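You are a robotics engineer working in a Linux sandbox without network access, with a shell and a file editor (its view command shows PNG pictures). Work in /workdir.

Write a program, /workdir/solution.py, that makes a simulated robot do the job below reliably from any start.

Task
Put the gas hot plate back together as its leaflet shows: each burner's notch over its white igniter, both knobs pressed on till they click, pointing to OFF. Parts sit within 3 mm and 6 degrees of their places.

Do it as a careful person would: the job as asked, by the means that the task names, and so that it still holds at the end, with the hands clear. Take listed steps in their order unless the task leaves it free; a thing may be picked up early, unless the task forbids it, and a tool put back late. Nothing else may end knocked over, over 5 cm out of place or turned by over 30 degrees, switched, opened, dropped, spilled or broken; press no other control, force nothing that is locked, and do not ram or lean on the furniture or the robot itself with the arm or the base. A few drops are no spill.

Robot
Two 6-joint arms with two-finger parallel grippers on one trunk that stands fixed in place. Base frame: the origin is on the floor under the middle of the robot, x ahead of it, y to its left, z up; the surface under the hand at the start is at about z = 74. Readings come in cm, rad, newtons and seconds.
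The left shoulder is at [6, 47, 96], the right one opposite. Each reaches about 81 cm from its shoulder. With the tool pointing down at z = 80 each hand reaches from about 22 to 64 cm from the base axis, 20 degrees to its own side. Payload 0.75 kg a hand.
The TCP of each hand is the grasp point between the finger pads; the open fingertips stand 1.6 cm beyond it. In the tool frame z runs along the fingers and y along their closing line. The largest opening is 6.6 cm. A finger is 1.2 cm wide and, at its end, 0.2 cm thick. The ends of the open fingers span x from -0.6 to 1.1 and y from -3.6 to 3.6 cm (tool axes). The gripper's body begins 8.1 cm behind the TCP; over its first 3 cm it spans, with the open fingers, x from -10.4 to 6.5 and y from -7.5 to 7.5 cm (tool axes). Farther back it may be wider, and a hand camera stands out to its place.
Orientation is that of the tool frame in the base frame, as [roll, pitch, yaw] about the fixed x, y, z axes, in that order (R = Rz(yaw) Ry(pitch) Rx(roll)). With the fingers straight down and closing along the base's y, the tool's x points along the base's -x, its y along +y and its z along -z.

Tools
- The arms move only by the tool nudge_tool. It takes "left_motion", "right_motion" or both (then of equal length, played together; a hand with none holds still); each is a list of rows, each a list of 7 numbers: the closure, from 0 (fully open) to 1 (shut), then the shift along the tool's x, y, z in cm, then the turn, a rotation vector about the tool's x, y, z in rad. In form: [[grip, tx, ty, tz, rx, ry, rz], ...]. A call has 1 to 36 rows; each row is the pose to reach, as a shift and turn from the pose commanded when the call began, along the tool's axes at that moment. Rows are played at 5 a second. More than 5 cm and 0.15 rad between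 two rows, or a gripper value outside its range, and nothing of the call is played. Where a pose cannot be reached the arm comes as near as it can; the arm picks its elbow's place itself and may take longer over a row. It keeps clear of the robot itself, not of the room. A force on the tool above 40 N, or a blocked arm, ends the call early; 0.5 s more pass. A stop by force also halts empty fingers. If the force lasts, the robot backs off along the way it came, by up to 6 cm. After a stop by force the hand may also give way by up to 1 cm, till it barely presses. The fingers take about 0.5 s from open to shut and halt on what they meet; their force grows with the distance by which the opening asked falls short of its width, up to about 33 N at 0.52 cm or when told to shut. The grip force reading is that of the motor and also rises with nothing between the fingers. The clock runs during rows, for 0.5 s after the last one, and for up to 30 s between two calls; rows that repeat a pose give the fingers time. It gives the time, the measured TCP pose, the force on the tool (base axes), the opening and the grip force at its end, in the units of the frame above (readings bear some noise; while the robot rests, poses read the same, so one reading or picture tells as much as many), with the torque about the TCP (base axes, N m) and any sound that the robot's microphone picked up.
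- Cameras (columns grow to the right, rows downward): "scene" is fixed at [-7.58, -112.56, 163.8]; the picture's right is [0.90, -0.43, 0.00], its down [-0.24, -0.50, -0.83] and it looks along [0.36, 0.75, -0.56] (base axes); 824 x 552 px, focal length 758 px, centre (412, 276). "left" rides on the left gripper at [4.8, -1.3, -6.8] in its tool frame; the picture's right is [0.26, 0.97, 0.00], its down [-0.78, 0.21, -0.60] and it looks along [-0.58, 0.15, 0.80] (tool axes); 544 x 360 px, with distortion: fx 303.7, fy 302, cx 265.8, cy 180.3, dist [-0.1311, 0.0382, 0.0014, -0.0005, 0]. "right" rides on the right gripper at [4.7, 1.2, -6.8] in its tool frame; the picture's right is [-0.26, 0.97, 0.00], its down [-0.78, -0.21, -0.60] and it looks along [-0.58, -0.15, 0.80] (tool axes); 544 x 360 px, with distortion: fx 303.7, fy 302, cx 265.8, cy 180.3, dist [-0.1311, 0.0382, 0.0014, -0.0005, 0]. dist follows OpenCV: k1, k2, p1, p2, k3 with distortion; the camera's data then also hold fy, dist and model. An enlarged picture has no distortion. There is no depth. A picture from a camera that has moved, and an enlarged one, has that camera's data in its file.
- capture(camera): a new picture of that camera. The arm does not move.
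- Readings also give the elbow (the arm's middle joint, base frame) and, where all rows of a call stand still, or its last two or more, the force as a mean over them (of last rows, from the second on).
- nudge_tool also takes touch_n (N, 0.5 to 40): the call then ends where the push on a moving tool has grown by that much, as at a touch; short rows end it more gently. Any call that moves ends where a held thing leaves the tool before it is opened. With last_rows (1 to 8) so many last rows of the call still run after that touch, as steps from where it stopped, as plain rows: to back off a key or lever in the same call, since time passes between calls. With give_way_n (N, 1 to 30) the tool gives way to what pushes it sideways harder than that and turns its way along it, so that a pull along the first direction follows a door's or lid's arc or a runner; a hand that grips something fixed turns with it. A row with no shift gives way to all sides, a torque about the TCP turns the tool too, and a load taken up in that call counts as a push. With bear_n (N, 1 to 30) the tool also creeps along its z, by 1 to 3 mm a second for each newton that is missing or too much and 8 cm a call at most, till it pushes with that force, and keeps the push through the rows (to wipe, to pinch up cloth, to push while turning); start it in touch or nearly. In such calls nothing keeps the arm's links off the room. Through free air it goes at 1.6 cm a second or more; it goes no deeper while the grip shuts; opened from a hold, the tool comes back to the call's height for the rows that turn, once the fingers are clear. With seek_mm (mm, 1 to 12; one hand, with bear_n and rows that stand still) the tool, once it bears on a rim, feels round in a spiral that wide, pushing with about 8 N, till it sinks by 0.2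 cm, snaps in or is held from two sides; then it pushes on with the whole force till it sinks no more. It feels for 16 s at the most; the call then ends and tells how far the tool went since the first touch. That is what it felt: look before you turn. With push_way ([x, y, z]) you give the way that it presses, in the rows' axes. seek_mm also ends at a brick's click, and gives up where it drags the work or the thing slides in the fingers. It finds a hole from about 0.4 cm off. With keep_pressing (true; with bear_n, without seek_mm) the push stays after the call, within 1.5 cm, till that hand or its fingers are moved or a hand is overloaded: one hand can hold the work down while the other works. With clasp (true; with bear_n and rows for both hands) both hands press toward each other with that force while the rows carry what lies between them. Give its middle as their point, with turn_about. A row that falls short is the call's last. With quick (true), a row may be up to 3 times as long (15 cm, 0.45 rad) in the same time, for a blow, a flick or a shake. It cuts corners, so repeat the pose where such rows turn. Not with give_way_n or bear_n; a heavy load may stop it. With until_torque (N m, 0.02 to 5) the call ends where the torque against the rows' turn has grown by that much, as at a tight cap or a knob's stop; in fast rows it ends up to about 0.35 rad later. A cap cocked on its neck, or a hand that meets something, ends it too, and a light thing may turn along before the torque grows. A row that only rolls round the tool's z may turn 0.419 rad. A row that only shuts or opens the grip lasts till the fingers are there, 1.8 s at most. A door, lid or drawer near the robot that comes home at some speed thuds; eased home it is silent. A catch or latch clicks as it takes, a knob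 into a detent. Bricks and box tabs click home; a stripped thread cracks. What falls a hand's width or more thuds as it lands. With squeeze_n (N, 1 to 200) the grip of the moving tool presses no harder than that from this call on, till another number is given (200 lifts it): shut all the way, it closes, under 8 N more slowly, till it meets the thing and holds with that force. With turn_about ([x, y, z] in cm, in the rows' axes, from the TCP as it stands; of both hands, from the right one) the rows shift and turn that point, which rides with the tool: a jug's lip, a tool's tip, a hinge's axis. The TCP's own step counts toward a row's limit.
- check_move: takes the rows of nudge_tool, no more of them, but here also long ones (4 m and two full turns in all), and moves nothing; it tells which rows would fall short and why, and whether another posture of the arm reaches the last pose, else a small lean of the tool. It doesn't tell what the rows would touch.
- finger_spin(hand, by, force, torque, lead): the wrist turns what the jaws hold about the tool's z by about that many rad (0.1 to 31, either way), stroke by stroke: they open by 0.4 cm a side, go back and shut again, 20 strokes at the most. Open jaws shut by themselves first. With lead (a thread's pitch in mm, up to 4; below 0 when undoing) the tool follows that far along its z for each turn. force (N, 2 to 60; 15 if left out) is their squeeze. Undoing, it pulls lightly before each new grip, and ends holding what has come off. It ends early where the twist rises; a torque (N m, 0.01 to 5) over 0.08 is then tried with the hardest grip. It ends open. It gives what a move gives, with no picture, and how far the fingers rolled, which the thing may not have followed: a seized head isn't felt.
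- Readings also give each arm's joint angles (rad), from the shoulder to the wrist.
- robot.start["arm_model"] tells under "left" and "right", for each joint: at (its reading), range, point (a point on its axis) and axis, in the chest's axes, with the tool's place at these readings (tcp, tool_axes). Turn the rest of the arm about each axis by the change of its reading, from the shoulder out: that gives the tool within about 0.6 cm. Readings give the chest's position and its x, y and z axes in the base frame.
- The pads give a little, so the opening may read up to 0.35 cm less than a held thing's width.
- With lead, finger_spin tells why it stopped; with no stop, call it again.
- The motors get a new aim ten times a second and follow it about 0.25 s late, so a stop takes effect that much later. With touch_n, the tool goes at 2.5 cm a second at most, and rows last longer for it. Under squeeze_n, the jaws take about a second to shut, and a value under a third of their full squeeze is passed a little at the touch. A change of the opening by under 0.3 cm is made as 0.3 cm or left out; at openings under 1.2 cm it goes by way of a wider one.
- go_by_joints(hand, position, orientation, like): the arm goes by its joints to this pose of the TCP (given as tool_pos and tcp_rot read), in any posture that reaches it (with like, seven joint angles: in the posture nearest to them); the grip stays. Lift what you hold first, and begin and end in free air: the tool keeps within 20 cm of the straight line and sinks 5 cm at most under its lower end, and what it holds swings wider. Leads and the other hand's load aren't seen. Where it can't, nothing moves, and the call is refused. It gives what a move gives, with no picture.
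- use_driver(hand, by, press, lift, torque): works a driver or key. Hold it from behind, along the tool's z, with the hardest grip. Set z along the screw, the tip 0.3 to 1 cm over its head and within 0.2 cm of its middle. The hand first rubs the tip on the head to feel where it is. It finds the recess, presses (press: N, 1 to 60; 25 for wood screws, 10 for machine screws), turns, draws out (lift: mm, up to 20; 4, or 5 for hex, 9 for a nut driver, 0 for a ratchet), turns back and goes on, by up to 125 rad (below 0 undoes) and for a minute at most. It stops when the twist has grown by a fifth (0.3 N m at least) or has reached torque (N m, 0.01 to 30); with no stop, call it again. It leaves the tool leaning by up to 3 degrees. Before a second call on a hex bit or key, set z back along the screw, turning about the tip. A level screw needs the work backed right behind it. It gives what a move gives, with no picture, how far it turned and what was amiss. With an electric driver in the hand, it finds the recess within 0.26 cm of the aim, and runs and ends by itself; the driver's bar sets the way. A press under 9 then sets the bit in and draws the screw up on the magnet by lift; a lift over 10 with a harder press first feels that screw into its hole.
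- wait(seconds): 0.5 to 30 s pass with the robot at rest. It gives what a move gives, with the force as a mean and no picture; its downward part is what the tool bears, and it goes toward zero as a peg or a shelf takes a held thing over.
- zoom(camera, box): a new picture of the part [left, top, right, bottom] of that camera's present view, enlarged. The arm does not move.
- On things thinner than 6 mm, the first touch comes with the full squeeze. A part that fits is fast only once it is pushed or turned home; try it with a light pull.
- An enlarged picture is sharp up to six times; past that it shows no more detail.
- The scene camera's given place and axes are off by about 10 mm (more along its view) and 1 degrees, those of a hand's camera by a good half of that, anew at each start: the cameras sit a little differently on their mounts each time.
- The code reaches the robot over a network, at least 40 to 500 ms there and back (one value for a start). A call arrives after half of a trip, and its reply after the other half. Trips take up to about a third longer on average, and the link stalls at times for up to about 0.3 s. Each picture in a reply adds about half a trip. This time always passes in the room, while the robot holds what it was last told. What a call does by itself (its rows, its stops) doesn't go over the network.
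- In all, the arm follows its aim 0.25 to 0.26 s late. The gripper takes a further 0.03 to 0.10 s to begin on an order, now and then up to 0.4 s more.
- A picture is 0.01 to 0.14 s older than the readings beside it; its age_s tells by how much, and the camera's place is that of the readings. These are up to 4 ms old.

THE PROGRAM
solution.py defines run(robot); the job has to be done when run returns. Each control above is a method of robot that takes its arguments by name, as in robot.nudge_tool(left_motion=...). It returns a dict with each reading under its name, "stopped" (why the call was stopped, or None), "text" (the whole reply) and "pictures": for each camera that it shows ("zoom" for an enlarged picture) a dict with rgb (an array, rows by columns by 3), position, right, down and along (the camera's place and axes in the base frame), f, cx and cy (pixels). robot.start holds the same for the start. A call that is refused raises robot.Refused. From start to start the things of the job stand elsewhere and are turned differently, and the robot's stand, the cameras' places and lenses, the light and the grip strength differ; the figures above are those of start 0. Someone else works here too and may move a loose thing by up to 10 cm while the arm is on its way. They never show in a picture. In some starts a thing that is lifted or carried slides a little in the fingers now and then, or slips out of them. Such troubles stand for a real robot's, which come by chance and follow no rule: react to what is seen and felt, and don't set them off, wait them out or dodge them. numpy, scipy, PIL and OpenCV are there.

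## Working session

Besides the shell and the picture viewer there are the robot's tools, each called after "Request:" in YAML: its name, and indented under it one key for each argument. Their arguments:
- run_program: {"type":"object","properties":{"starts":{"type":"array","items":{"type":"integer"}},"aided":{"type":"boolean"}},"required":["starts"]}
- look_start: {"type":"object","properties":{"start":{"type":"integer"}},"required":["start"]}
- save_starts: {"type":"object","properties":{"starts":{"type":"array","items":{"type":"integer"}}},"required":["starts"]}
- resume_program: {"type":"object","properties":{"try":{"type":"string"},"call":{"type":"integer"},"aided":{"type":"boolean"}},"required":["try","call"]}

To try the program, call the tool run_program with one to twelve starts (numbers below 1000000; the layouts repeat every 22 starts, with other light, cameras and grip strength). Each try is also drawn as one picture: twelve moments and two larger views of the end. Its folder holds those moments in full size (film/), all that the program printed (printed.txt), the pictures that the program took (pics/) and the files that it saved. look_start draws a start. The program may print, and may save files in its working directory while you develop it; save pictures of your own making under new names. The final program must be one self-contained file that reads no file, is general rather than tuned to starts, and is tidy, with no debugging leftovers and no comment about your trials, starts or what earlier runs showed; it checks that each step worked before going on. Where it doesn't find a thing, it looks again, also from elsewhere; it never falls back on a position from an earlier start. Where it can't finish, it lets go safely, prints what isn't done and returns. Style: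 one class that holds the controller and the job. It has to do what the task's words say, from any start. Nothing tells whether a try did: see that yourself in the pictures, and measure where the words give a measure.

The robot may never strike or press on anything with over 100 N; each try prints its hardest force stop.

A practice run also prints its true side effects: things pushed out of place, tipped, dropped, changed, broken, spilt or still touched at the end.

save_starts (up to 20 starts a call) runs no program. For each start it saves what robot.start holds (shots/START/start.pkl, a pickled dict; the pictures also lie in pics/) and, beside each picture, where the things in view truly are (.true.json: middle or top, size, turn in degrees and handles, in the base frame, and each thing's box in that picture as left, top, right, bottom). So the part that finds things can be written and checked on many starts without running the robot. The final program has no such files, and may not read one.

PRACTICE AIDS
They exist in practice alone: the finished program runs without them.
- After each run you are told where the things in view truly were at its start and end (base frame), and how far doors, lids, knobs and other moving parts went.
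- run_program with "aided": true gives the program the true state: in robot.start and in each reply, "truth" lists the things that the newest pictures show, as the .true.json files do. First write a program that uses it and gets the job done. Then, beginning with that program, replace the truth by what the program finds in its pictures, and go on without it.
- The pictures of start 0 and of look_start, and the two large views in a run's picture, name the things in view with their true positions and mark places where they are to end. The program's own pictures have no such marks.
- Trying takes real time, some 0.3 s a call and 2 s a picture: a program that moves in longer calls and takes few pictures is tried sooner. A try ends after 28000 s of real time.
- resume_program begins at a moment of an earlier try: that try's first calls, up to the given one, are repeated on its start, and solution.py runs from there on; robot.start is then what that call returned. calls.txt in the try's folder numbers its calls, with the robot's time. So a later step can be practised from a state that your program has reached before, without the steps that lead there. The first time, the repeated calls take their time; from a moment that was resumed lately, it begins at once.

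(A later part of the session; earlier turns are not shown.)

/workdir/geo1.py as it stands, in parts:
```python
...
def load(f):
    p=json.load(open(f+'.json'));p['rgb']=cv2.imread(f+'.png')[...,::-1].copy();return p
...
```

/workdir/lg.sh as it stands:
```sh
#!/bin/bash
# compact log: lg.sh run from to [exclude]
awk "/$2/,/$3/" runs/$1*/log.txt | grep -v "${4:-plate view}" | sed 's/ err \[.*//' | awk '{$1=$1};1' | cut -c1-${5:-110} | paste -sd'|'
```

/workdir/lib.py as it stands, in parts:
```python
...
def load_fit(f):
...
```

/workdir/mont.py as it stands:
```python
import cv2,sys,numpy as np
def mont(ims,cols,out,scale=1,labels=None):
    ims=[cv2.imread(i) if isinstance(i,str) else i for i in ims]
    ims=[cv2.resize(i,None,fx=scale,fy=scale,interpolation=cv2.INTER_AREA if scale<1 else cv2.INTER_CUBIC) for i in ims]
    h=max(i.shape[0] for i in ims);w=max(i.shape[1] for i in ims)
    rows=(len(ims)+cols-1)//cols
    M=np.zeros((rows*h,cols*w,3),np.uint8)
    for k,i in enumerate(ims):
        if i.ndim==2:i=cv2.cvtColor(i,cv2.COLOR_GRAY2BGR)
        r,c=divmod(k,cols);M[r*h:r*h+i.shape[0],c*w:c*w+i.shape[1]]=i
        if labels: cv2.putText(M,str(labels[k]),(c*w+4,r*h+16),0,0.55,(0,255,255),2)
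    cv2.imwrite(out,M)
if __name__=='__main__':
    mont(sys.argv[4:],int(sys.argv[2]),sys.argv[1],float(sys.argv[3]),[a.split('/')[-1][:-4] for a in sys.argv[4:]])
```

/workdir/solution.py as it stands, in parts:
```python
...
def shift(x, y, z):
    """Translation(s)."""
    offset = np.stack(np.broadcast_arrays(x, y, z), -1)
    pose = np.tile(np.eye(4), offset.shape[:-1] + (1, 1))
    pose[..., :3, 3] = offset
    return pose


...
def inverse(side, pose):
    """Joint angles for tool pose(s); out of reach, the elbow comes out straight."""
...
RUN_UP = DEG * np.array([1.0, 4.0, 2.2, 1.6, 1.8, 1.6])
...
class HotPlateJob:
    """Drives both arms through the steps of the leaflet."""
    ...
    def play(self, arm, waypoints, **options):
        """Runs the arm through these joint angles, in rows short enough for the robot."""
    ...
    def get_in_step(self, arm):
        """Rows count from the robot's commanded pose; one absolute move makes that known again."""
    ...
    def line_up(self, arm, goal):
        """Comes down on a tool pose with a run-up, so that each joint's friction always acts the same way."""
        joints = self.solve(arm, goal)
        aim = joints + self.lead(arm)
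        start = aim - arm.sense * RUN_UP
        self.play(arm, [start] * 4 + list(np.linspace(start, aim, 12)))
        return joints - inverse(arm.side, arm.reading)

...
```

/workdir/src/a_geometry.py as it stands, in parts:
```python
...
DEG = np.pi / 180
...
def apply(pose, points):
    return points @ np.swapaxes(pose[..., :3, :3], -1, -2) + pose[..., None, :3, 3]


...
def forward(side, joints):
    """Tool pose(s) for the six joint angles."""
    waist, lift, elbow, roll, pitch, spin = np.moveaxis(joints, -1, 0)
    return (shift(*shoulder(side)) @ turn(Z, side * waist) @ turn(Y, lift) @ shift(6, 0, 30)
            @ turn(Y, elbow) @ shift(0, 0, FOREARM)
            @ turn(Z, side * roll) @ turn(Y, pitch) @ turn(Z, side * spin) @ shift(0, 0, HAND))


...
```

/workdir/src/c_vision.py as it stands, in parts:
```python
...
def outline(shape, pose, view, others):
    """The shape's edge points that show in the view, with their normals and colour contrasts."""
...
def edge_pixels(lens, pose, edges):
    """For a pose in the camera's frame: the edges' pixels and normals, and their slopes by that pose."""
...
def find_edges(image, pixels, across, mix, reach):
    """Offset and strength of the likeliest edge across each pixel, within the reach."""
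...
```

Request:
run_program:
  starts: [18]
  aided: true

```text
start 18: the program ran to its end; ended at 1382 s after 480 calls; force stops 3, the hardest at 40 N; side effects: none; picture: runs/022_start18/film.png
truly, at the start (base frame, cm): gas hot plate middle [56.0, -7.1, 79.1], turned -91.0 degrees; drip pan middle [39.8, 29.9, 75.9], turned 81.0 degrees; large burner middle [34.2, 10.8, 76.2], turned 164.0 degrees; large burner cap middle [37.8, 3.1, 75.8], turned -91.0 degrees; burner grate middle [58.0, 30.6, 77.3], turned 107.0 degrees; drip pan middle [36.6, -37.8, 75.9], turned 179.0 degrees; small burner middle [33.1, -26.1, 76.2], turned -139.0 degrees; small burner cap middle [39.3, -18.3, 75.8], turned 180.0 degrees; burner grate middle [58.5, -45.5, 77.3], turned -162.0 degrees; burner knob middle [50.2, 17.6, 76.5], turned -135.0 degrees; burner knob middle [52.8, -32.0, 76.5], turned 60.0 degrees; hot plate board middle [49.7, -7.0, 74.6], turned -91.0 degrees
truly, at the end (base frame, cm): gas hot plate middle [56.0, -7.1, 79.1], turned -91.0 degrees; drip pan middle [58.0, 2.3, 81.5], turned -77.0 degrees; large burner middle [58.0, 2.4, 82.4], turned -91.0 degrees; large burner cap middle [58.1, 2.4, 83.4], turned -135.0 degrees; burner grate middle [58.3, 2.8, 83.4], turned 179.0 degrees; drip pan middle [57.8, -16.5, 81.5], turned 42.0 degrees; small burner middle [57.9, -16.6, 82.4], turned -93.0 degrees; small burner cap middle [57.9, -16.6, 83.4], turned -106.0 degrees; burner grate middle [50.9, -42.4, 77.3], turned -126.0 degrees; burner knob middle [47.0, 2.5, 82.4], turned -89.0 degrees; burner knob middle [46.7, -16.5, 82.4], turned -91.0 degrees
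== knob 9.5 cost 1.6 left lean 19 left 0.06 TROUBLE the left arm stopped: stopped in row 2 (left hand): the force on the tool passed its limit at 40 N (the readings are from after the stop); the commanded pose is now the measured one
== knob -9.5 cost 0.4 right lean 4 left 0.07 TROUBLE the right arm stopped: stopped in row 2 (right hand): the force on the tool passed its limit at 40 N (the readings are from after the stop); the commanded pose is now the measured one
== drip pan 9.5 cost 1.1 left lean 21 left -0.04 err [ 0.03 -0.09  0.01] [-0. -0. -0.] 0.89
== drip pan -9.5 cost 0.6 right lean 13 left 0.07 err [ 0.03  0.06 -0.01] [ 0. -0. -0.] 0.9
== large burner 9.5 cost 4.7 left lean 31 left 0.04 err [ 0.02 -0.02  0.09] [-0. -0.  0.] 0.42
== small burner -9.5 cost 1.9 right lean 31 left 0.00 err [-0.01 -0.03  0.02] [-1.  0. -4.] 0.62
== large cap 9.5 cost 2.5 left lean 34 left -0.07 err [ 0.   -0.   -0.08] [ 0. -0.  0.] 1.0
== small cap -9.5 cost 1.2 right lean 22 left -0.01 err [-0.04 -0.   -0.11] [-0.  0. -0.] 0.94
== grate 9.5 cost 2.1 left lean 28 TROUBLE the left arm stopped: stopped in row 10 (left hand): the force on the tool passed its limit at 40 N (the readings are from after the stop); the commanded pose is now the measured one
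== grate -9.5 cost 1.0 right lean 10 TROUBLE the grate is no longer where it lay
```

```bash
cd /workdir && ./lg.sh 022 "== knob 9.5" "== drip pan 9.5" "fit[0-9]\|  plate" 140; echo; ./lg.sh 022 "== grate 9.5" "== grate -9.5" "XX" 100; echo; grep -c settle runs/022*/log.txt; grep "settle" runs/022*/log.txt | awk '{printf "%s:%s ", $2,$4}'
```

```text
== knob 9.5|settle 0 miss 0.18|settle 1 miss 0.13|lower 0.08 [ 0.01 -0.16 0.18] [2.6, -2.3, 6.3]|lower -0.12 [ 0. -0.13 -0.07] [2.8, -2.2, 5.1]|at grasp [ 0.066 0.091 0.095 -0.003 0.001 -0. ] -0.07|width 1.09|held 1.00 width 1.09 [-0.055 0.004 -0.122 -0.007 0.006 -0.001]|held 1.00 width 1.09 [-0.069 0.007 -0.073 0. 0.01 -0.002]|held 1.00 width 1.09 [-0.061 0.005 -0.099 0.001 0.01 -0.003]|settle 0 miss 0.07|TRUE hover ([47.0, 2.5, 84.3], -91.0, 1) [0.06 0.01 1.96]|lower -0.05 [ 0.03 -0.05 0.21] [3.8, -3.8, 5.8]|lower -0.27 [ 0.03 -0.07 0.1 ] [3.3, -4.3, 8.1]|lower -0.47 [ 0.04 -0.08 0.08] [2.2, -5.2, 11.7]|lower -0.67 [ 0.04 -0.08 0.07] [0.8, -3.3, 12.8]|lower -0.87 [ 0.04 -0.1 0.06] [4.4, -8.0, 15.6]|TRUE lowered ([47.0, 2.5, 82.5], -91.0, 0) ["left joints allow a turn about the tool's z of: [0.873, -5.061]"]|press 5 [-0.004 -0.005 0.012] [ 0.02 -0.08 0.07] [-0.3, 2.2, 9.9] ["left joints allow a turn about the tool's z of: [0.873, -5.061]"]|press 10 [-0.016 0.012 0.027] [-0.03 -0. 0.03] [4.9, -1.7, 13.0] ["left joints allow a turn about the tool's z of: [0.873, -5.061]"]|press 15 [-0.038 0.034 0.037] [-0.03 -0.01 -0.02] [17.0, -14.6, 17.5] ["left joints allow a turn about the tool's z of: [0.873, -5.061]", 'h|press 20 [-0.058 0.062 0.046] [-0.03 0.02 -0.05] [21.6, -18.9, 22.1] ["left joints allow a turn about the tool's z of: [0.873, -5.061]"]|press 25 [-0.082 0.094 0.052] [-0.09 0.05 -0.13] [6.9, 1.5, 21.6] ["left joints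 allow a turn about the tool's z of: [0.873, -5.061]"]|== knob -9.5|settle 0 miss 0.07|lower 0.1 [-0.01 0.07 0.25] [0.5, -0.1, 5.6]|lower -0.15 [ 0. 0.07 -0.01] [-0.2, -1.2, 5.2]|at grasp [ 0.035 0.065 0.01 -0.001 0. -0.002] -0.01|width 1.09|held 0.98 width 1.09 [-0.018 -0.003 -0.03 0.004 -0.006 -0.009]|held 0.98 width 1.09 [-0.019 -0.005 -0.032 0.003 -0.004 -0.006]|held 0.92 width 1.09 [-0.021 -0.006 -0.028 0.002 -0.001 -0.006]|settle 0 miss 0.22|held 0.85 width 1.09 [-0.02 -0.006 -0.029 0.002 -0.002 -0.006]|settle 1 miss 0.02|TRUE hover ([46.7, -16.5, 84.1], -91.0, 0) [-0. -0.02 1.86]|lower 0.06 [-0.03 -0. 0.11] [2.9, 1.4, 6.8]|lower -0.14 [-0.01 0.01 0.1 ] [0.4, 0.1, 8.7]|lower -0.34 [0.02 0.02 0.08] [5.8, 3.9, 12.8]|lower -0.54 [0.05 0.01 0.08] [4.1, 1.0, 15.0]|lower -0.74 [0.06 0.01 0.07] [2.6, 1.7, 18.1]|TRUE lowered ([46.8, -16.4, 82.4], -91.0, 0) ["right joints allow a turn about the tool's z of: [5.411, -0.524]", 'stops so far: 1, the hard|press 5 [-0.003 -0.006 -0. ] [ 0.05 -0. 0.08] [5.0, 2.9, 12.7] ["right joints allow a turn about the tool's z of: [5.411, -0.524]", 'stops s|press 10 [-0.002 -0.005 -0.003] [ 0.03 -0. 0.07] [9.5, 5.5, 16.4] ["right joints allow a turn about the tool's z of: [5.411, -0.524]", 'stop|press 15 [-0.002 -0.004 -0.01 ] [-0.01 -0.03 -0.01] [12.1, 6.0, 16.5] ["right joints allow a turn about the tool's z of: [5.411, -0.524]", '|press 20 [ 0.002 -0.004 -0.014] [-0.01 -0.04 -0.02] [19.9, 12.7, 23.5] ["right joints allow a turn about the tool's z of: [5.411, -0.698]", |press 25 [ 0.007 -0.003 -0.017] [-0.01 -0.05 -0.03] [11.9, 5.8, 25.5] ["right joints allow a turn about the tool's z of: [5.411, -0.698]", '|== drip pan 9.5

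== grate 9.5|[fit66] grate 0.95 710 n1 [57.73 30.6 75.36] tilt 0.5 yaw 107.8|[fit67] grate 0.98 248 n1 [57.75 30.6 75.49] tilt 0.1 yaw 107.6|[fit68] grate 0.97 193 n1 [57.76 30.61 75.49] tilt 0.1 yaw 107.6|settle 0 miss 0.04|lower 0.09 [-0.11 -0.08 0.19] [-0.2, 0.5, 4.1]|lower -0.11 [-0.09 -0.07 -0.04] [-1.1, 1.1, 5.2]|at grasp [ 0.013 0.107 0.056 -0.001 0.001 0.003] -0.04|width 0.77|[fit69] grate 0.96 50 n1 [57.3 30.97 77.25] tilt 0.9 yaw 106.7|held 0.96 width 0.77 [-0.031 -0.001 -0.076 0.015 -0.007 0.006]|[fit70] grate 0.89 39 n1 [57.66 2.91 82.83] tilt 1.3 yaw 179.5|held 0.89 width 0.79 [-0.033 0.002 -0.086 0.007 -0.012 -0. ]|plate 0.66 39 [-0.016 -0.04 0.044 -0. -0. -0.001]|plate 0.66 39 [-0.016 -0.04 0.044 0. -0. -0. ]|[fit71] grate 0.95 41 n1 [57.74 2.58 81.57] tilt 0.9 yaw 179.7|held 0.95 width 0.77 [-0.044 0.005 -0.047 0.007 -0.016 -0.002]|plate 0.54 20 [-0.026 0.008 0.002 0. -0. 0. ]|plate 0.54 20 [-0.026 0.008 0.002 0. -0. 0. ]|settle 0 miss 0.20|== grate -9.5

29
0:0.18 1:0.13 0:0.07 0:0.07 0:0.22 1:0.02 0:0.26 1:0.04 0:0.06 0:0.31 1:0.13 0:0.03 0:0.27 1:0.09 0:0.24 1:0.06 0:0.36 1:0.08 0:0.12 1:0.10 2:0.04 0:0.04 0:0.21 1:0.03 0:0.23 1:0.10 0:0.02 0:0.04 0:0.20 
```

```bash
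cd /workdir && grep "press" runs/022*/log.txt | sed 's/\[".* of: [^"]*"//' | cut -c1-260; tail -5 runs/022*/printed.txt | cut -c1-300; grep -n -i "click\|heard" runs/022*/calls.txt | head; python mont.py v/a.png 3 0.9 runs/022*/fit{070,071,072}.jpg
```

```text
   press 5 [-0.004 -0.005  0.012] [ 0.02 -0.08  0.07] [-0.3, 2.2, 9.9] ]
   press 10 [-0.016  0.012  0.027] [-0.03 -0.    0.03] [4.9, -1.7, 13.0] ]
   press 15 [-0.038  0.034  0.037] [-0.03 -0.01 -0.02] [17.0, -14.6, 17.5] , 'heard: snap']
   press 20 [-0.058  0.062  0.046] [-0.03  0.02 -0.05] [21.6, -18.9, 22.1] ]
   press 25 [-0.082  0.094  0.052] [-0.09  0.05 -0.13] [6.9, 1.5, 21.6] ]
   press 5 [-0.003 -0.006 -0.   ] [ 0.05 -0.    0.08] [5.0, 2.9, 12.7] , 'stops so far: 1, the hardest at 40 N']
   press 10 [-0.002 -0.005 -0.003] [ 0.03 -0.    0.07] [9.5, 5.5, 16.4] , 'stops so far: 1, the hardest at 40 N']
   press 15 [-0.002 -0.004 -0.01 ] [-0.01 -0.03 -0.01] [12.1, 6.0, 16.5] , 'heard: snap', 'stops so far: 1, the hardest at 40 N']
   press 20 [ 0.002 -0.004 -0.014] [-0.01 -0.04 -0.02] [19.9, 12.7, 23.5] , 'stops so far: 1, the hardest at 40 N']
   press 25 [ 0.007 -0.003 -0.017] [-0.01 -0.05 -0.03] [11.9, 5.8, 25.5] , 'stops so far: 1, the hardest at 40 N']
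== small burner -9.5 cost 1.9 right lean 31 left 0.00 err [-0.01 -0.03  0.02] [-1.  0. -4.] 0.62
== large cap 9.5 cost 2.5 left lean 34 left -0.07 err [ 0.   -0.   -0.08] [ 0. -0.  0.] 1.0
== small cap -9.5 cost 1.2 right lean 22 left -0.01 err [-0.04 -0.   -0.11] [-0.  0. -0.] 0.94
== grate 9.5 cost 2.1 left lean 28 TROUBLE the left arm stopped: stopped in row 10 (left hand): the force on the tool passed its limit at 40 N (the readings are from after the stop); the commanded pose is now the measured one
== grate -9.5 cost 1.0 right lean 10 TROUBLE the grate is no longer where it lay
```

View /workdir/v/a.png

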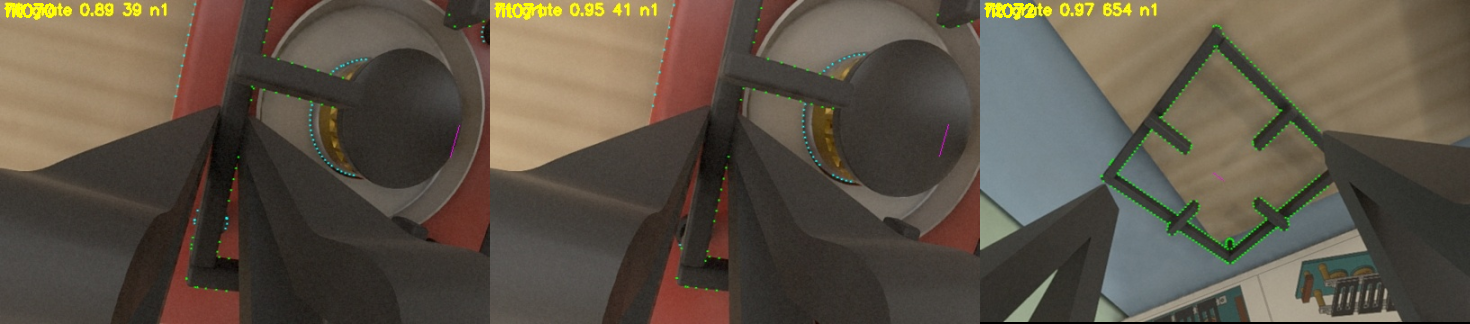

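```bash
cd /workdir && cat > e5.py <<'E'
from lib import *
import sys
rec=[r for f in sys.argv[1:] for r in pickle.load(open(f,'rb')) if r[5]]
D=[];T=[];Q=[]
for side,aim,q,F,M,ins in rec:
    P=forward(side,q); Ps=forward(side,q+1e-5*np.eye(6))
    J=np.c_[(Ps[:,:3,3]-P[:3,3])/100,Rotation.from_matrix(Ps[:,:3,:3]@P[:3,:3].T).as_rotvec()]/1e-5
    T.append(J@np.r_[F,M]);D.append(aim-q);Q.append(np.r_[q,norm(F),F])
D,T,Q=map(np.array,(D,T,Q))
for j in range(6):
    ok=np.abs(D[:,j])<0.2
    A=np.c_[D[ok,j],np.ones(ok.sum())];c=np.linalg.lstsq(A,-T[ok,j],rcond=None)[0]
    print(j,'K',c[0].round(1),'zero at deg',(-c[1]/c[0]/DEG).round(2),'res',(A@c+T[ok,j]).std().round(2),'sd',T[ok,j].std().round(2))
for lo,hi in((0,.6),(.6,.8),(.8,1),(1,1.3),(1.3,1.8),(1.8,3)):
    m=(Q[:,2]>lo)&(Q[:,2]<=hi)
    if m.any():print('elbow',lo,hi,m.sum(),np.percentile(Q[m,6],[50,90,100]))
for r in rec[-28:]: print(r[0],r[2],(r[1]-r[2])/DEG,r[3])
E
python e5.py runs/019_start18/rec.pkl runs/022_start18/rec.pkl
```

```text
0 K 27.4 zero at deg -0.12 res 0.78 sd 0.8
1 K 89.7 zero at deg -1.21 res 2.44 sd 2.96
2 K 349.7 zero at deg -0.34 res 2.75 sd 4.03
3 K 22.8 zero at deg -0.22 res 0.35 sd 0.37
4 K 98.5 zero at deg 0.06 res 2.39 sd 2.45
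5 K 3.6 zero at deg 0.02 res 0.05 sd 0.05
elbow 0 0.6 12 [ 9.06 32.43 33.7 ]
elbow 0.6 0.8 20 [11.61 33.58 36.64]
elbow 0.8 1 51 [11.54 27.88 36.22]
elbow 1 1.3 118 [ 7.9  24.28 28.19]
elbow 1.3 1.8 342 [11.03 19.48 33.31]
elbow 1.8 3 103 [11.85 14.46 16.42]
-1 [ 0.53  0.35  1.5  -0.17  1.13  0.78] [ 0.14 -2.18 -0.33 -0.04  0.2   0.34] [16.7, -10.1, -0.1]
-1 [ 0.54  0.36  1.52 -0.17  1.13  0.84] [ 0.16  0.05 -0.37 -0.04  0.13  0.12] [1.4, -1.7, 4.5]
-1 [0.3  0.55 1.3  0.16 1.11 1.29] [-0.18 -0.21 -1.04  0.22  0.01  0.42] [-19.5, 5.1, -1.2]
-1 [0.07 0.82 1.09 0.48 1.08 1.74] [-0.08 -0.34 -0.14  0.32 -0.1  -0.26] [-9.2, -0.6, 3.1]
-1 [0.07 0.85 1.09 0.49 1.06 1.72] [ 0.24 -0.23 -0.34  0.12  0.05 -0.01] [4.8, 0.2, 5.0]
-1 [0.07 0.85 1.09 0.49 1.06 1.71] [ 0.12 -0.33 -0.47  0.04  0.14  0.12] [2.7, 0.7, 4.3]
-1 [0.07 0.91 1.11 0.52 0.99 1.66] [ 0.1  -0.14 -0.69  0.08  0.19  0.12] [-0.2, 0.5, 4.1]
-1 [0.07 0.92 1.11 0.52 0.99 1.66] [ 0.1  -0.18 -0.67  0.08  0.26  0.03] [-1.1, 1.1, 5.2]
-1 [0.07 0.92 1.11 0.52 0.99 1.66] [ 0.14 -0.23 -0.72 -0.09  0.33  0.08] [-4.4, 1.5, 4.7]
-1 [0.06 0.89 1.1  0.5  1.04 1.69] [-0.02 -4.08 -0.62  0.32 -0.05  0.9 ] [3.3, -1.3, -12.7]
-1 [0.33 0.63 1.08 0.15 1.01 0.22] [ 0.23 -3.44 -1.35 -0.01 -0.05 -0.58] [0.1, 0.8, -11.8]
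-1 [ 0.64  0.74  1.04 -0.26  0.97 -1.56] [ 0.27 -1.   -1.12 -0.52 -0.43  0.2 ] [-15.9, 12.5, -3.2]
-1 [ 0.76  0.82  1.04 -0.42  0.94 -2.23] [ 0.28 -0.72 -0.85 -0.34  0.07  0.62] [-4.6, 5.3, 0.3]
-1 [ 0.77  0.84  1.04 -0.44  0.92 -2.2 ] [ 0.12 -0.87 -0.17 -0.3  -0.24  0.25] [3.0, -1.5, 1.9]
-1 [ 0.76  0.84  1.03 -0.43  0.93 -2.22] [ 0.75 -1.01  0.93 -1.43 -1.43  1.8 ] [0.9, -1.0, -1.4]
1 [-0.29 -0.19  1.84  0.17  1.35  0.49] [-0.07  0.08 -0.99  0.31 -0.23  0.2 ] [-10.3, 2.9, -5.6]
1 [-0.21  0.17  1.58  0.36  1.15  1.48] [-0.04 -0.17 -0.76  0.55 -0.36  0.01] [-13.8, 1.8, -3.3]
1 [-0.17  0.41  1.46  0.47  1.02  2.01] [-0.15 -0.04 -0.74  0.42  0.19 -0.07] [-5.4, 1.7, 2.1]
1 [0.09 0.39 1.42 0.03 1.28 0.63] [-0.04 -1.94 -0.77  0.1   0.26 -0.56] [1.2, 0.0, -6.2]
1 [ 0.12  0.4   1.42 -0.03  1.32  0.42] [ 0.01  0.02 -0.25  0.2   0.01 -0.35] [-3.2, 0.5, 1.7]
1 [-0.04  0.51  1.4   0.03  1.08  2.  ] [-0.32 -0.07 -1.25  0.26  0.2   0.09] [-14.4, 1.8, 0.6]
1 [-0.12  0.62  1.39  0.06  0.98  2.69] [-0.18 -0.22 -0.39  0.15  0.14 -0.17] [-12.7, 1.9, 0.7]
1 [-0.12  0.62  1.39  0.06  0.98  2.69] [-0.19 -0.29 -0.27  0.23 -0.01 -0.35] [-7.5, 0.9, 1.9]
1 [-0.12  0.56  1.34  0.05  1.09  2.7 ] [-0.16 -2.43 -0.91  0.29  0.18  0.02] [-1.3, -1.3, -8.2]
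-1 [-0.36 -0.46  2.07 -0.    1.52 -0.36] [-0.03  0.53 -0.15  0.22 -0.02 -0.25] [1.4, -0.4, 5.9]
1 [-0.2   0.22  1.56  0.03  1.23  1.72] [-0.1  -1.94 -0.2   0.03  0.27 -0.29] [17.0, -1.7, 1.0]
1 [-0.28 -0.16  1.83  0.02  1.38  0.58] [-0.24 -1.34 -0.01 -0.15  0.32 -0.06] [12.5, -2.6, 2.4]
1 [-0.36 -0.46  2.07 -0.    1.52 -0.36] [-0.14  0.35 -0.15  0.06  0.1  -0.06] [1.4, 1.1, 4.2]
```

```bash
cd /workdir && tail -32 runs/022*/calls.txt | awk '{printf "%s:%s ", $1,$4}'; cat > x2.py <<'E'


def run(robot):
    np.set_printoptions(precision=2, suppress=True, linewidth=170)
    job = HotPlateJob(robot)
    arm = job.arms[0]; arm.opening = 0
    print(arm.aim, arm.width, [k for k in robot.start])
    arm.aim = arm.aim - [0, 0.1, 0, 0, 0, 0]
    job.get_in_step(arm)
    G0 = shift(0, 0, -1) @ arm.reading
    for out in (0, 2, 4):
        G = shift(.7 * out, -.7 * out, 0) @ G0
        q = inverse(arm.side, G)
        arm.sense = np.where(inverse(arm.side, shift(0, 0, -1) @ G) < q - 1e-4, -1, 1); arm.sense[[1, 2, 4]] = 1, 1, -1
        print("elbow", q[2], end=" ")
        for k in range(5):
            try:
                job.line_up(arm, G); print(job.state["left_ft_force"], end=" ")
            except Trouble as t:
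                print(str(t)[30:45], job.state["left_ft_force"], end=" "); job.get_in_step(arm)
        print()
        aim = arm.aim
        for s in list(np.linspace(0, 1, 4)[1:]) + list(np.linspace(1, 0, 9)[1:]):
            try:
                job.play(arm, [aim - s * arm.sense * RUN_UP]); print(job.state["left_ft_force"], end=" ")
            except Trouble as t:
                print("STOP", end=" "); job.get_in_step(arm)
        print()
E
cat src/*.py x2.py > solution.py
```

```text
449:capture 450:nudge_tool 451:nudge_tool 452:nudge_tool 453:capture 454:nudge_tool 455:capture 456:nudge_tool 457:nudge_tool 458:nudge_tool 459:nudge_tool 460:nudge_tool 461:nudge_tool 462:nudge_tool 463:nudge_tool 464:go_by_joints 465:nudge_tool 466:nudge_tool 467:nudge_tool 468:zoom 469:nudge_tool 470:nudge_tool 471:zoom 472:nudge_tool 473:nudge_tool 474:zoom 475:nudge_tool 476:nudge_tool 477:nudge_tool 478:nudge_tool 479:nudge_tool 480:nudge_tool 
```

Request:
resume_program:
  try: "022_start18"
  call: 453

```text
start 18: the program ran to its end; ended at 1382 s after 57 calls; force stops 10, the hardest at 40 N; side effects: hp dish big is still touched; hp grate big is still touched; picture: runs/023_start18/film.png
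truly, at the start (base frame, cm): gas hot plate middle [56.0, -7.1, 79.1], turned -91.0 degrees; drip pan middle [39.8, 29.9, 75.9], turned 81.0 degrees; large burner middle [34.2, 10.8, 76.2], turned 164.0 degrees; large burner cap middle [37.8, 3.1, 75.8], turned -91.0 degrees; burner grate middle [58.0, 30.6, 77.3], turned 107.0 degrees; drip pan middle [36.6, -37.8, 75.9], turned 179.0 degrees; small burner middle [33.1, -26.1, 76.2], turned -139.0 degrees; small burner cap middle [39.3, -18.3, 75.8], turned 180.0 degrees; burner grate middle [58.5, -45.5, 77.3], turned -162.0 degrees; burner knob middle [50.2, 17.6, 76.5], turned -135.0 degrees; burner knob middle [52.8, -32.0, 76.5], turned 60.0 degrees; hot plate board middle [49.7, -7.0, 74.6], turned -91.0 degrees
truly, at the end (base frame, cm): gas hot plate middle [56.0, -7.1, 79.1], turned -91.0 degrees; drip pan middle [58.0, 2.3, 81.5], turned -78.0 degrees; large burner middle [58.0, 2.4, 82.4], turned -91.0 degrees; large burner cap middle [58.0, 2.5, 83.4], turned -136.0 degrees; burner grate middle [60.4, 1.4, 82.8], turned -179.0 degrees; drip pan middle [57.8, -16.5, 81.5], turned 42.0 degrees; small burner cap middle [57.9, -16.6, 83.4], turned -106.0 degrees; burner grate middle [58.5, -45.5, 77.3], turned -162.0 degrees; burner knob middle [47.0, 2.5, 82.4], turned -89.0 degrees; burner knob middle [46.7, -16.5, 82.4], turned -91.0 degrees; hot plate board middle [49.7, -7.0, 74.6], turned -91.0 degrees; soap dispenser leaflet middle [81.9, -7.0, 87.3], turned -90.0 degrees; hot plate leaflet middle [80.6, 35.9, 87.3], turned -88.0 degrees
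[ 0.76  0.82  1.04 -0.42  0.94 -2.23] 0.79 ['stopped', 'text', 'time', 'left_tool_pos', 'left_tcp_rot', 'left_ft_force', 'left_torque', 'left_grip_width', 'left_grasp_force', 'left_joint angles', 'left_elbow', 'right_tool_pos', 'right_tcp_rot', 'right_ft_force', 'right_torque', 'right_grip_width', 'right_grasp_force', 'right_joint angles', 'right_elbow', 'chest position', 'chest axes', 'stops so far', 'taken', 'pictures', 'arm_model']
elbow 1.054523975611206 [2.5, 0.8, 18.2] [8.8, -7.8, 17.2] [3.6, -3.8, 18.8] [5.6, -3.9, 18.1] [6.6, -6.3, 18.5] 
[-15.1, 14.9, 4.8] [-12.0, 11.2, -2.7] STOP [0.0, -0.3, -12.7] [15.5, -13.4, -9.2] [0.9, -0.3, -9.2] [15.2, -14.8, -4.2] [6.9, -4.9, -3.6] [11.3, -9.3, -1.7] [8.6, -8.0, -0.1] [-17.8, 18.1, -0.9] 
elbow 0.8818324892570705 [-7.2, 7.6, 1.9] [1.7, -0.3, 2.8] [3.9, -3.5, 1.7] in row 9 (left  [5.2, -3.9, -1.6] in row 9 (left  [-3.1, 3.4, -1.9] 
[-16.7, 14.2, -4.8] [-4.8, 4.1, -10.5] [9.5, -9.9, -15.0] [16.9, -15.5, -11.3] [12.7, -12.4, -7.4] [0.0, 1.9, -8.3] [5.6, -4.0, -4.5] [-20.2, 19.8, -3.9] [7.2, -4.7, 0.9] [7.0, -5.5, 1.5] [4.2, -3.4, 3.0] 
elbow 0.6502306529722909 [-16.4, 17.3, -0.8] in row 9 (left  [-18.2, 17.3, -2.3] in row 11 (left [1.4, -0.5, -0.9] in row 10 (left [-7.5, 7.1, -2.6] in row 5 (left  [-9.2, 8.6, -2.3] 
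[4.4, -4.8, -1.0] [-5.5, 2.7, -8.2] [15.7, -13.9, -9.6] STOP [7.4, -6.1, -9.1] [16.0, -13.5, -5.6] [3.3, -0.5, -5.7] [20.8, -16.4, -1.0] [-3.2, 5.7, -0.7] [12.5, -12.2, 6.4] [-4.8, 6.6, 4.3]
```

```bash
cd /workdir && grep "burner" runs/022*/log.txt | cut -c7-100 | paste -sd'|'; cat > e6.py <<'E'
from lib import *
import sys
ims=[]
for f in sys.argv[2:]:
    d=load_fit(f); v=d.views[-1]; pose=d.found.pose
    e=outline(d.kind.shape,pose,v,d.near)
    px,ac,_=edge_pixels(v.lens,inv(v.pose)@pose,e)
    sc=v.lens.focal[0]/np.median(apply(inv(v.pose)@pose,e.points)[:,2])
    off,st=find_edges(v.image,px,ac,e.mix,np.clip(.08*sc,2,40))
    ok=(np.abs(off)<max(.9,.045*sc))&(st>3)
    c=px.mean(0); r=max(np.abs(px-c).max()+12,40); S=480/(2*r)
    M=np.float32([[S,0,240-S*c[0]],[0,S,240-S*c[1]]])
    im=cv2.warpAffine((255*(v.image[...,::-1]/255.)**0.7).astype(np.uint8),M,(480,480),flags=cv2.INTER_CUBIC)
    for p,o in zip((px-c)*S+240,ok): cv2.circle(im,tuple(np.round(p*16).astype(int)),20,(0,255,0) if o else (0,0,255),-1,cv2.LINE_AA,4)
    cv2.putText(im,f[-7:-4]+' %.2f'%ok.mean(),(4,18),0,.6,(255,255,0),2); ims.append(im)
n=int(sys.argv[1])
while len(ims)%n: ims.append(0*ims[0])
cv2.imwrite('v/a.png',np.vstack([np.hstack(ims[i:i+n]) for i in range(0,len(ims),n)]))
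E
```

```text
ge burner 9.5|[fit31] large burner 0.66 196 n1 [34.   10.78 75.25] tilt 3.7 yaw 76.9|[fit32] large burner 0.50 67 n3 [34.   10.78 75.25] tilt 3.7 yaw 76.9|[fit33] large burner 0.50 68 n3 [34.   10.78 75.25] tilt 3.7 yaw 76.9|[fit34] large burner 0.51 69 n3 [33.99 10.82 75.21] tilt 3.6 yaw 75.4|[fit35] large burner 0.59 74 n8 [34.05 10.95 78.09] tilt 0.6 yaw 73.5|[fit36] large burner 0.60 75 n8 [57.75  2.73 84.48] tilt 1.3 yaw 179.0|[fit37] large burner 0.59 73 n8 [57.67  2.58 83.27] tilt 0.6 yaw -180.0|[fit38] large burner 0.58 72 n8 [57.86  2.49 83.87] tilt 0.2 yaw 179.7|[fit39] large burner 0.42 55 n3 [57.83  2.45 81.67] tilt 0.2 yaw 179.7|ll burner -9.5|[fit40] small burner 0.51 119 n1 [ 33.11 -26.03  75.45] tilt 2.0 yaw 131.6|[fit41] small burner 0.61 68 n3 [ 33.03 -26.06  75.46] tilt 2.1 yaw 129.6|[fit42] small burner 0.61 70 n3 [ 33.02 -26.02  75.44] tilt 2.4 yaw 130.1|[fit43] small burner 0.59 67 n3 [ 33.02 -26.03  75.49] tilt 2.5 yaw 129.6|[fit44] small burner 0.60 56 n8 [ 32.8  -25.8   78.67] tilt 2.2 yaw 134.7|[fit45] small burner 0.56 47 n8 [ 57.55 -16.51  85.03] tilt 1.1 yaw 179.2|[fit46] small burner 0.60 53 n8 [ 57.77 -16.59  83.95] tilt 0.9 yaw 178.5|[fit47] small burner 0.55 47 n8 [ 57.64 -16.58  83.7 ] tilt 0.6 yaw 178.9|[fit48] small burner 0.55 47 n8 [ 57.77 -16.54  83.87] tilt 0.1 yaw 179.9|[fit49] small burner 0.62 63 n3 [ 57.68 -16.52  81.61] tilt 1.1 yaw 175.9
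```

```bash
cd /workdir && python e6.py 3 runs/022*/fit{031,032,036,039,041,046}.pkl
```

```text
(no output)
```

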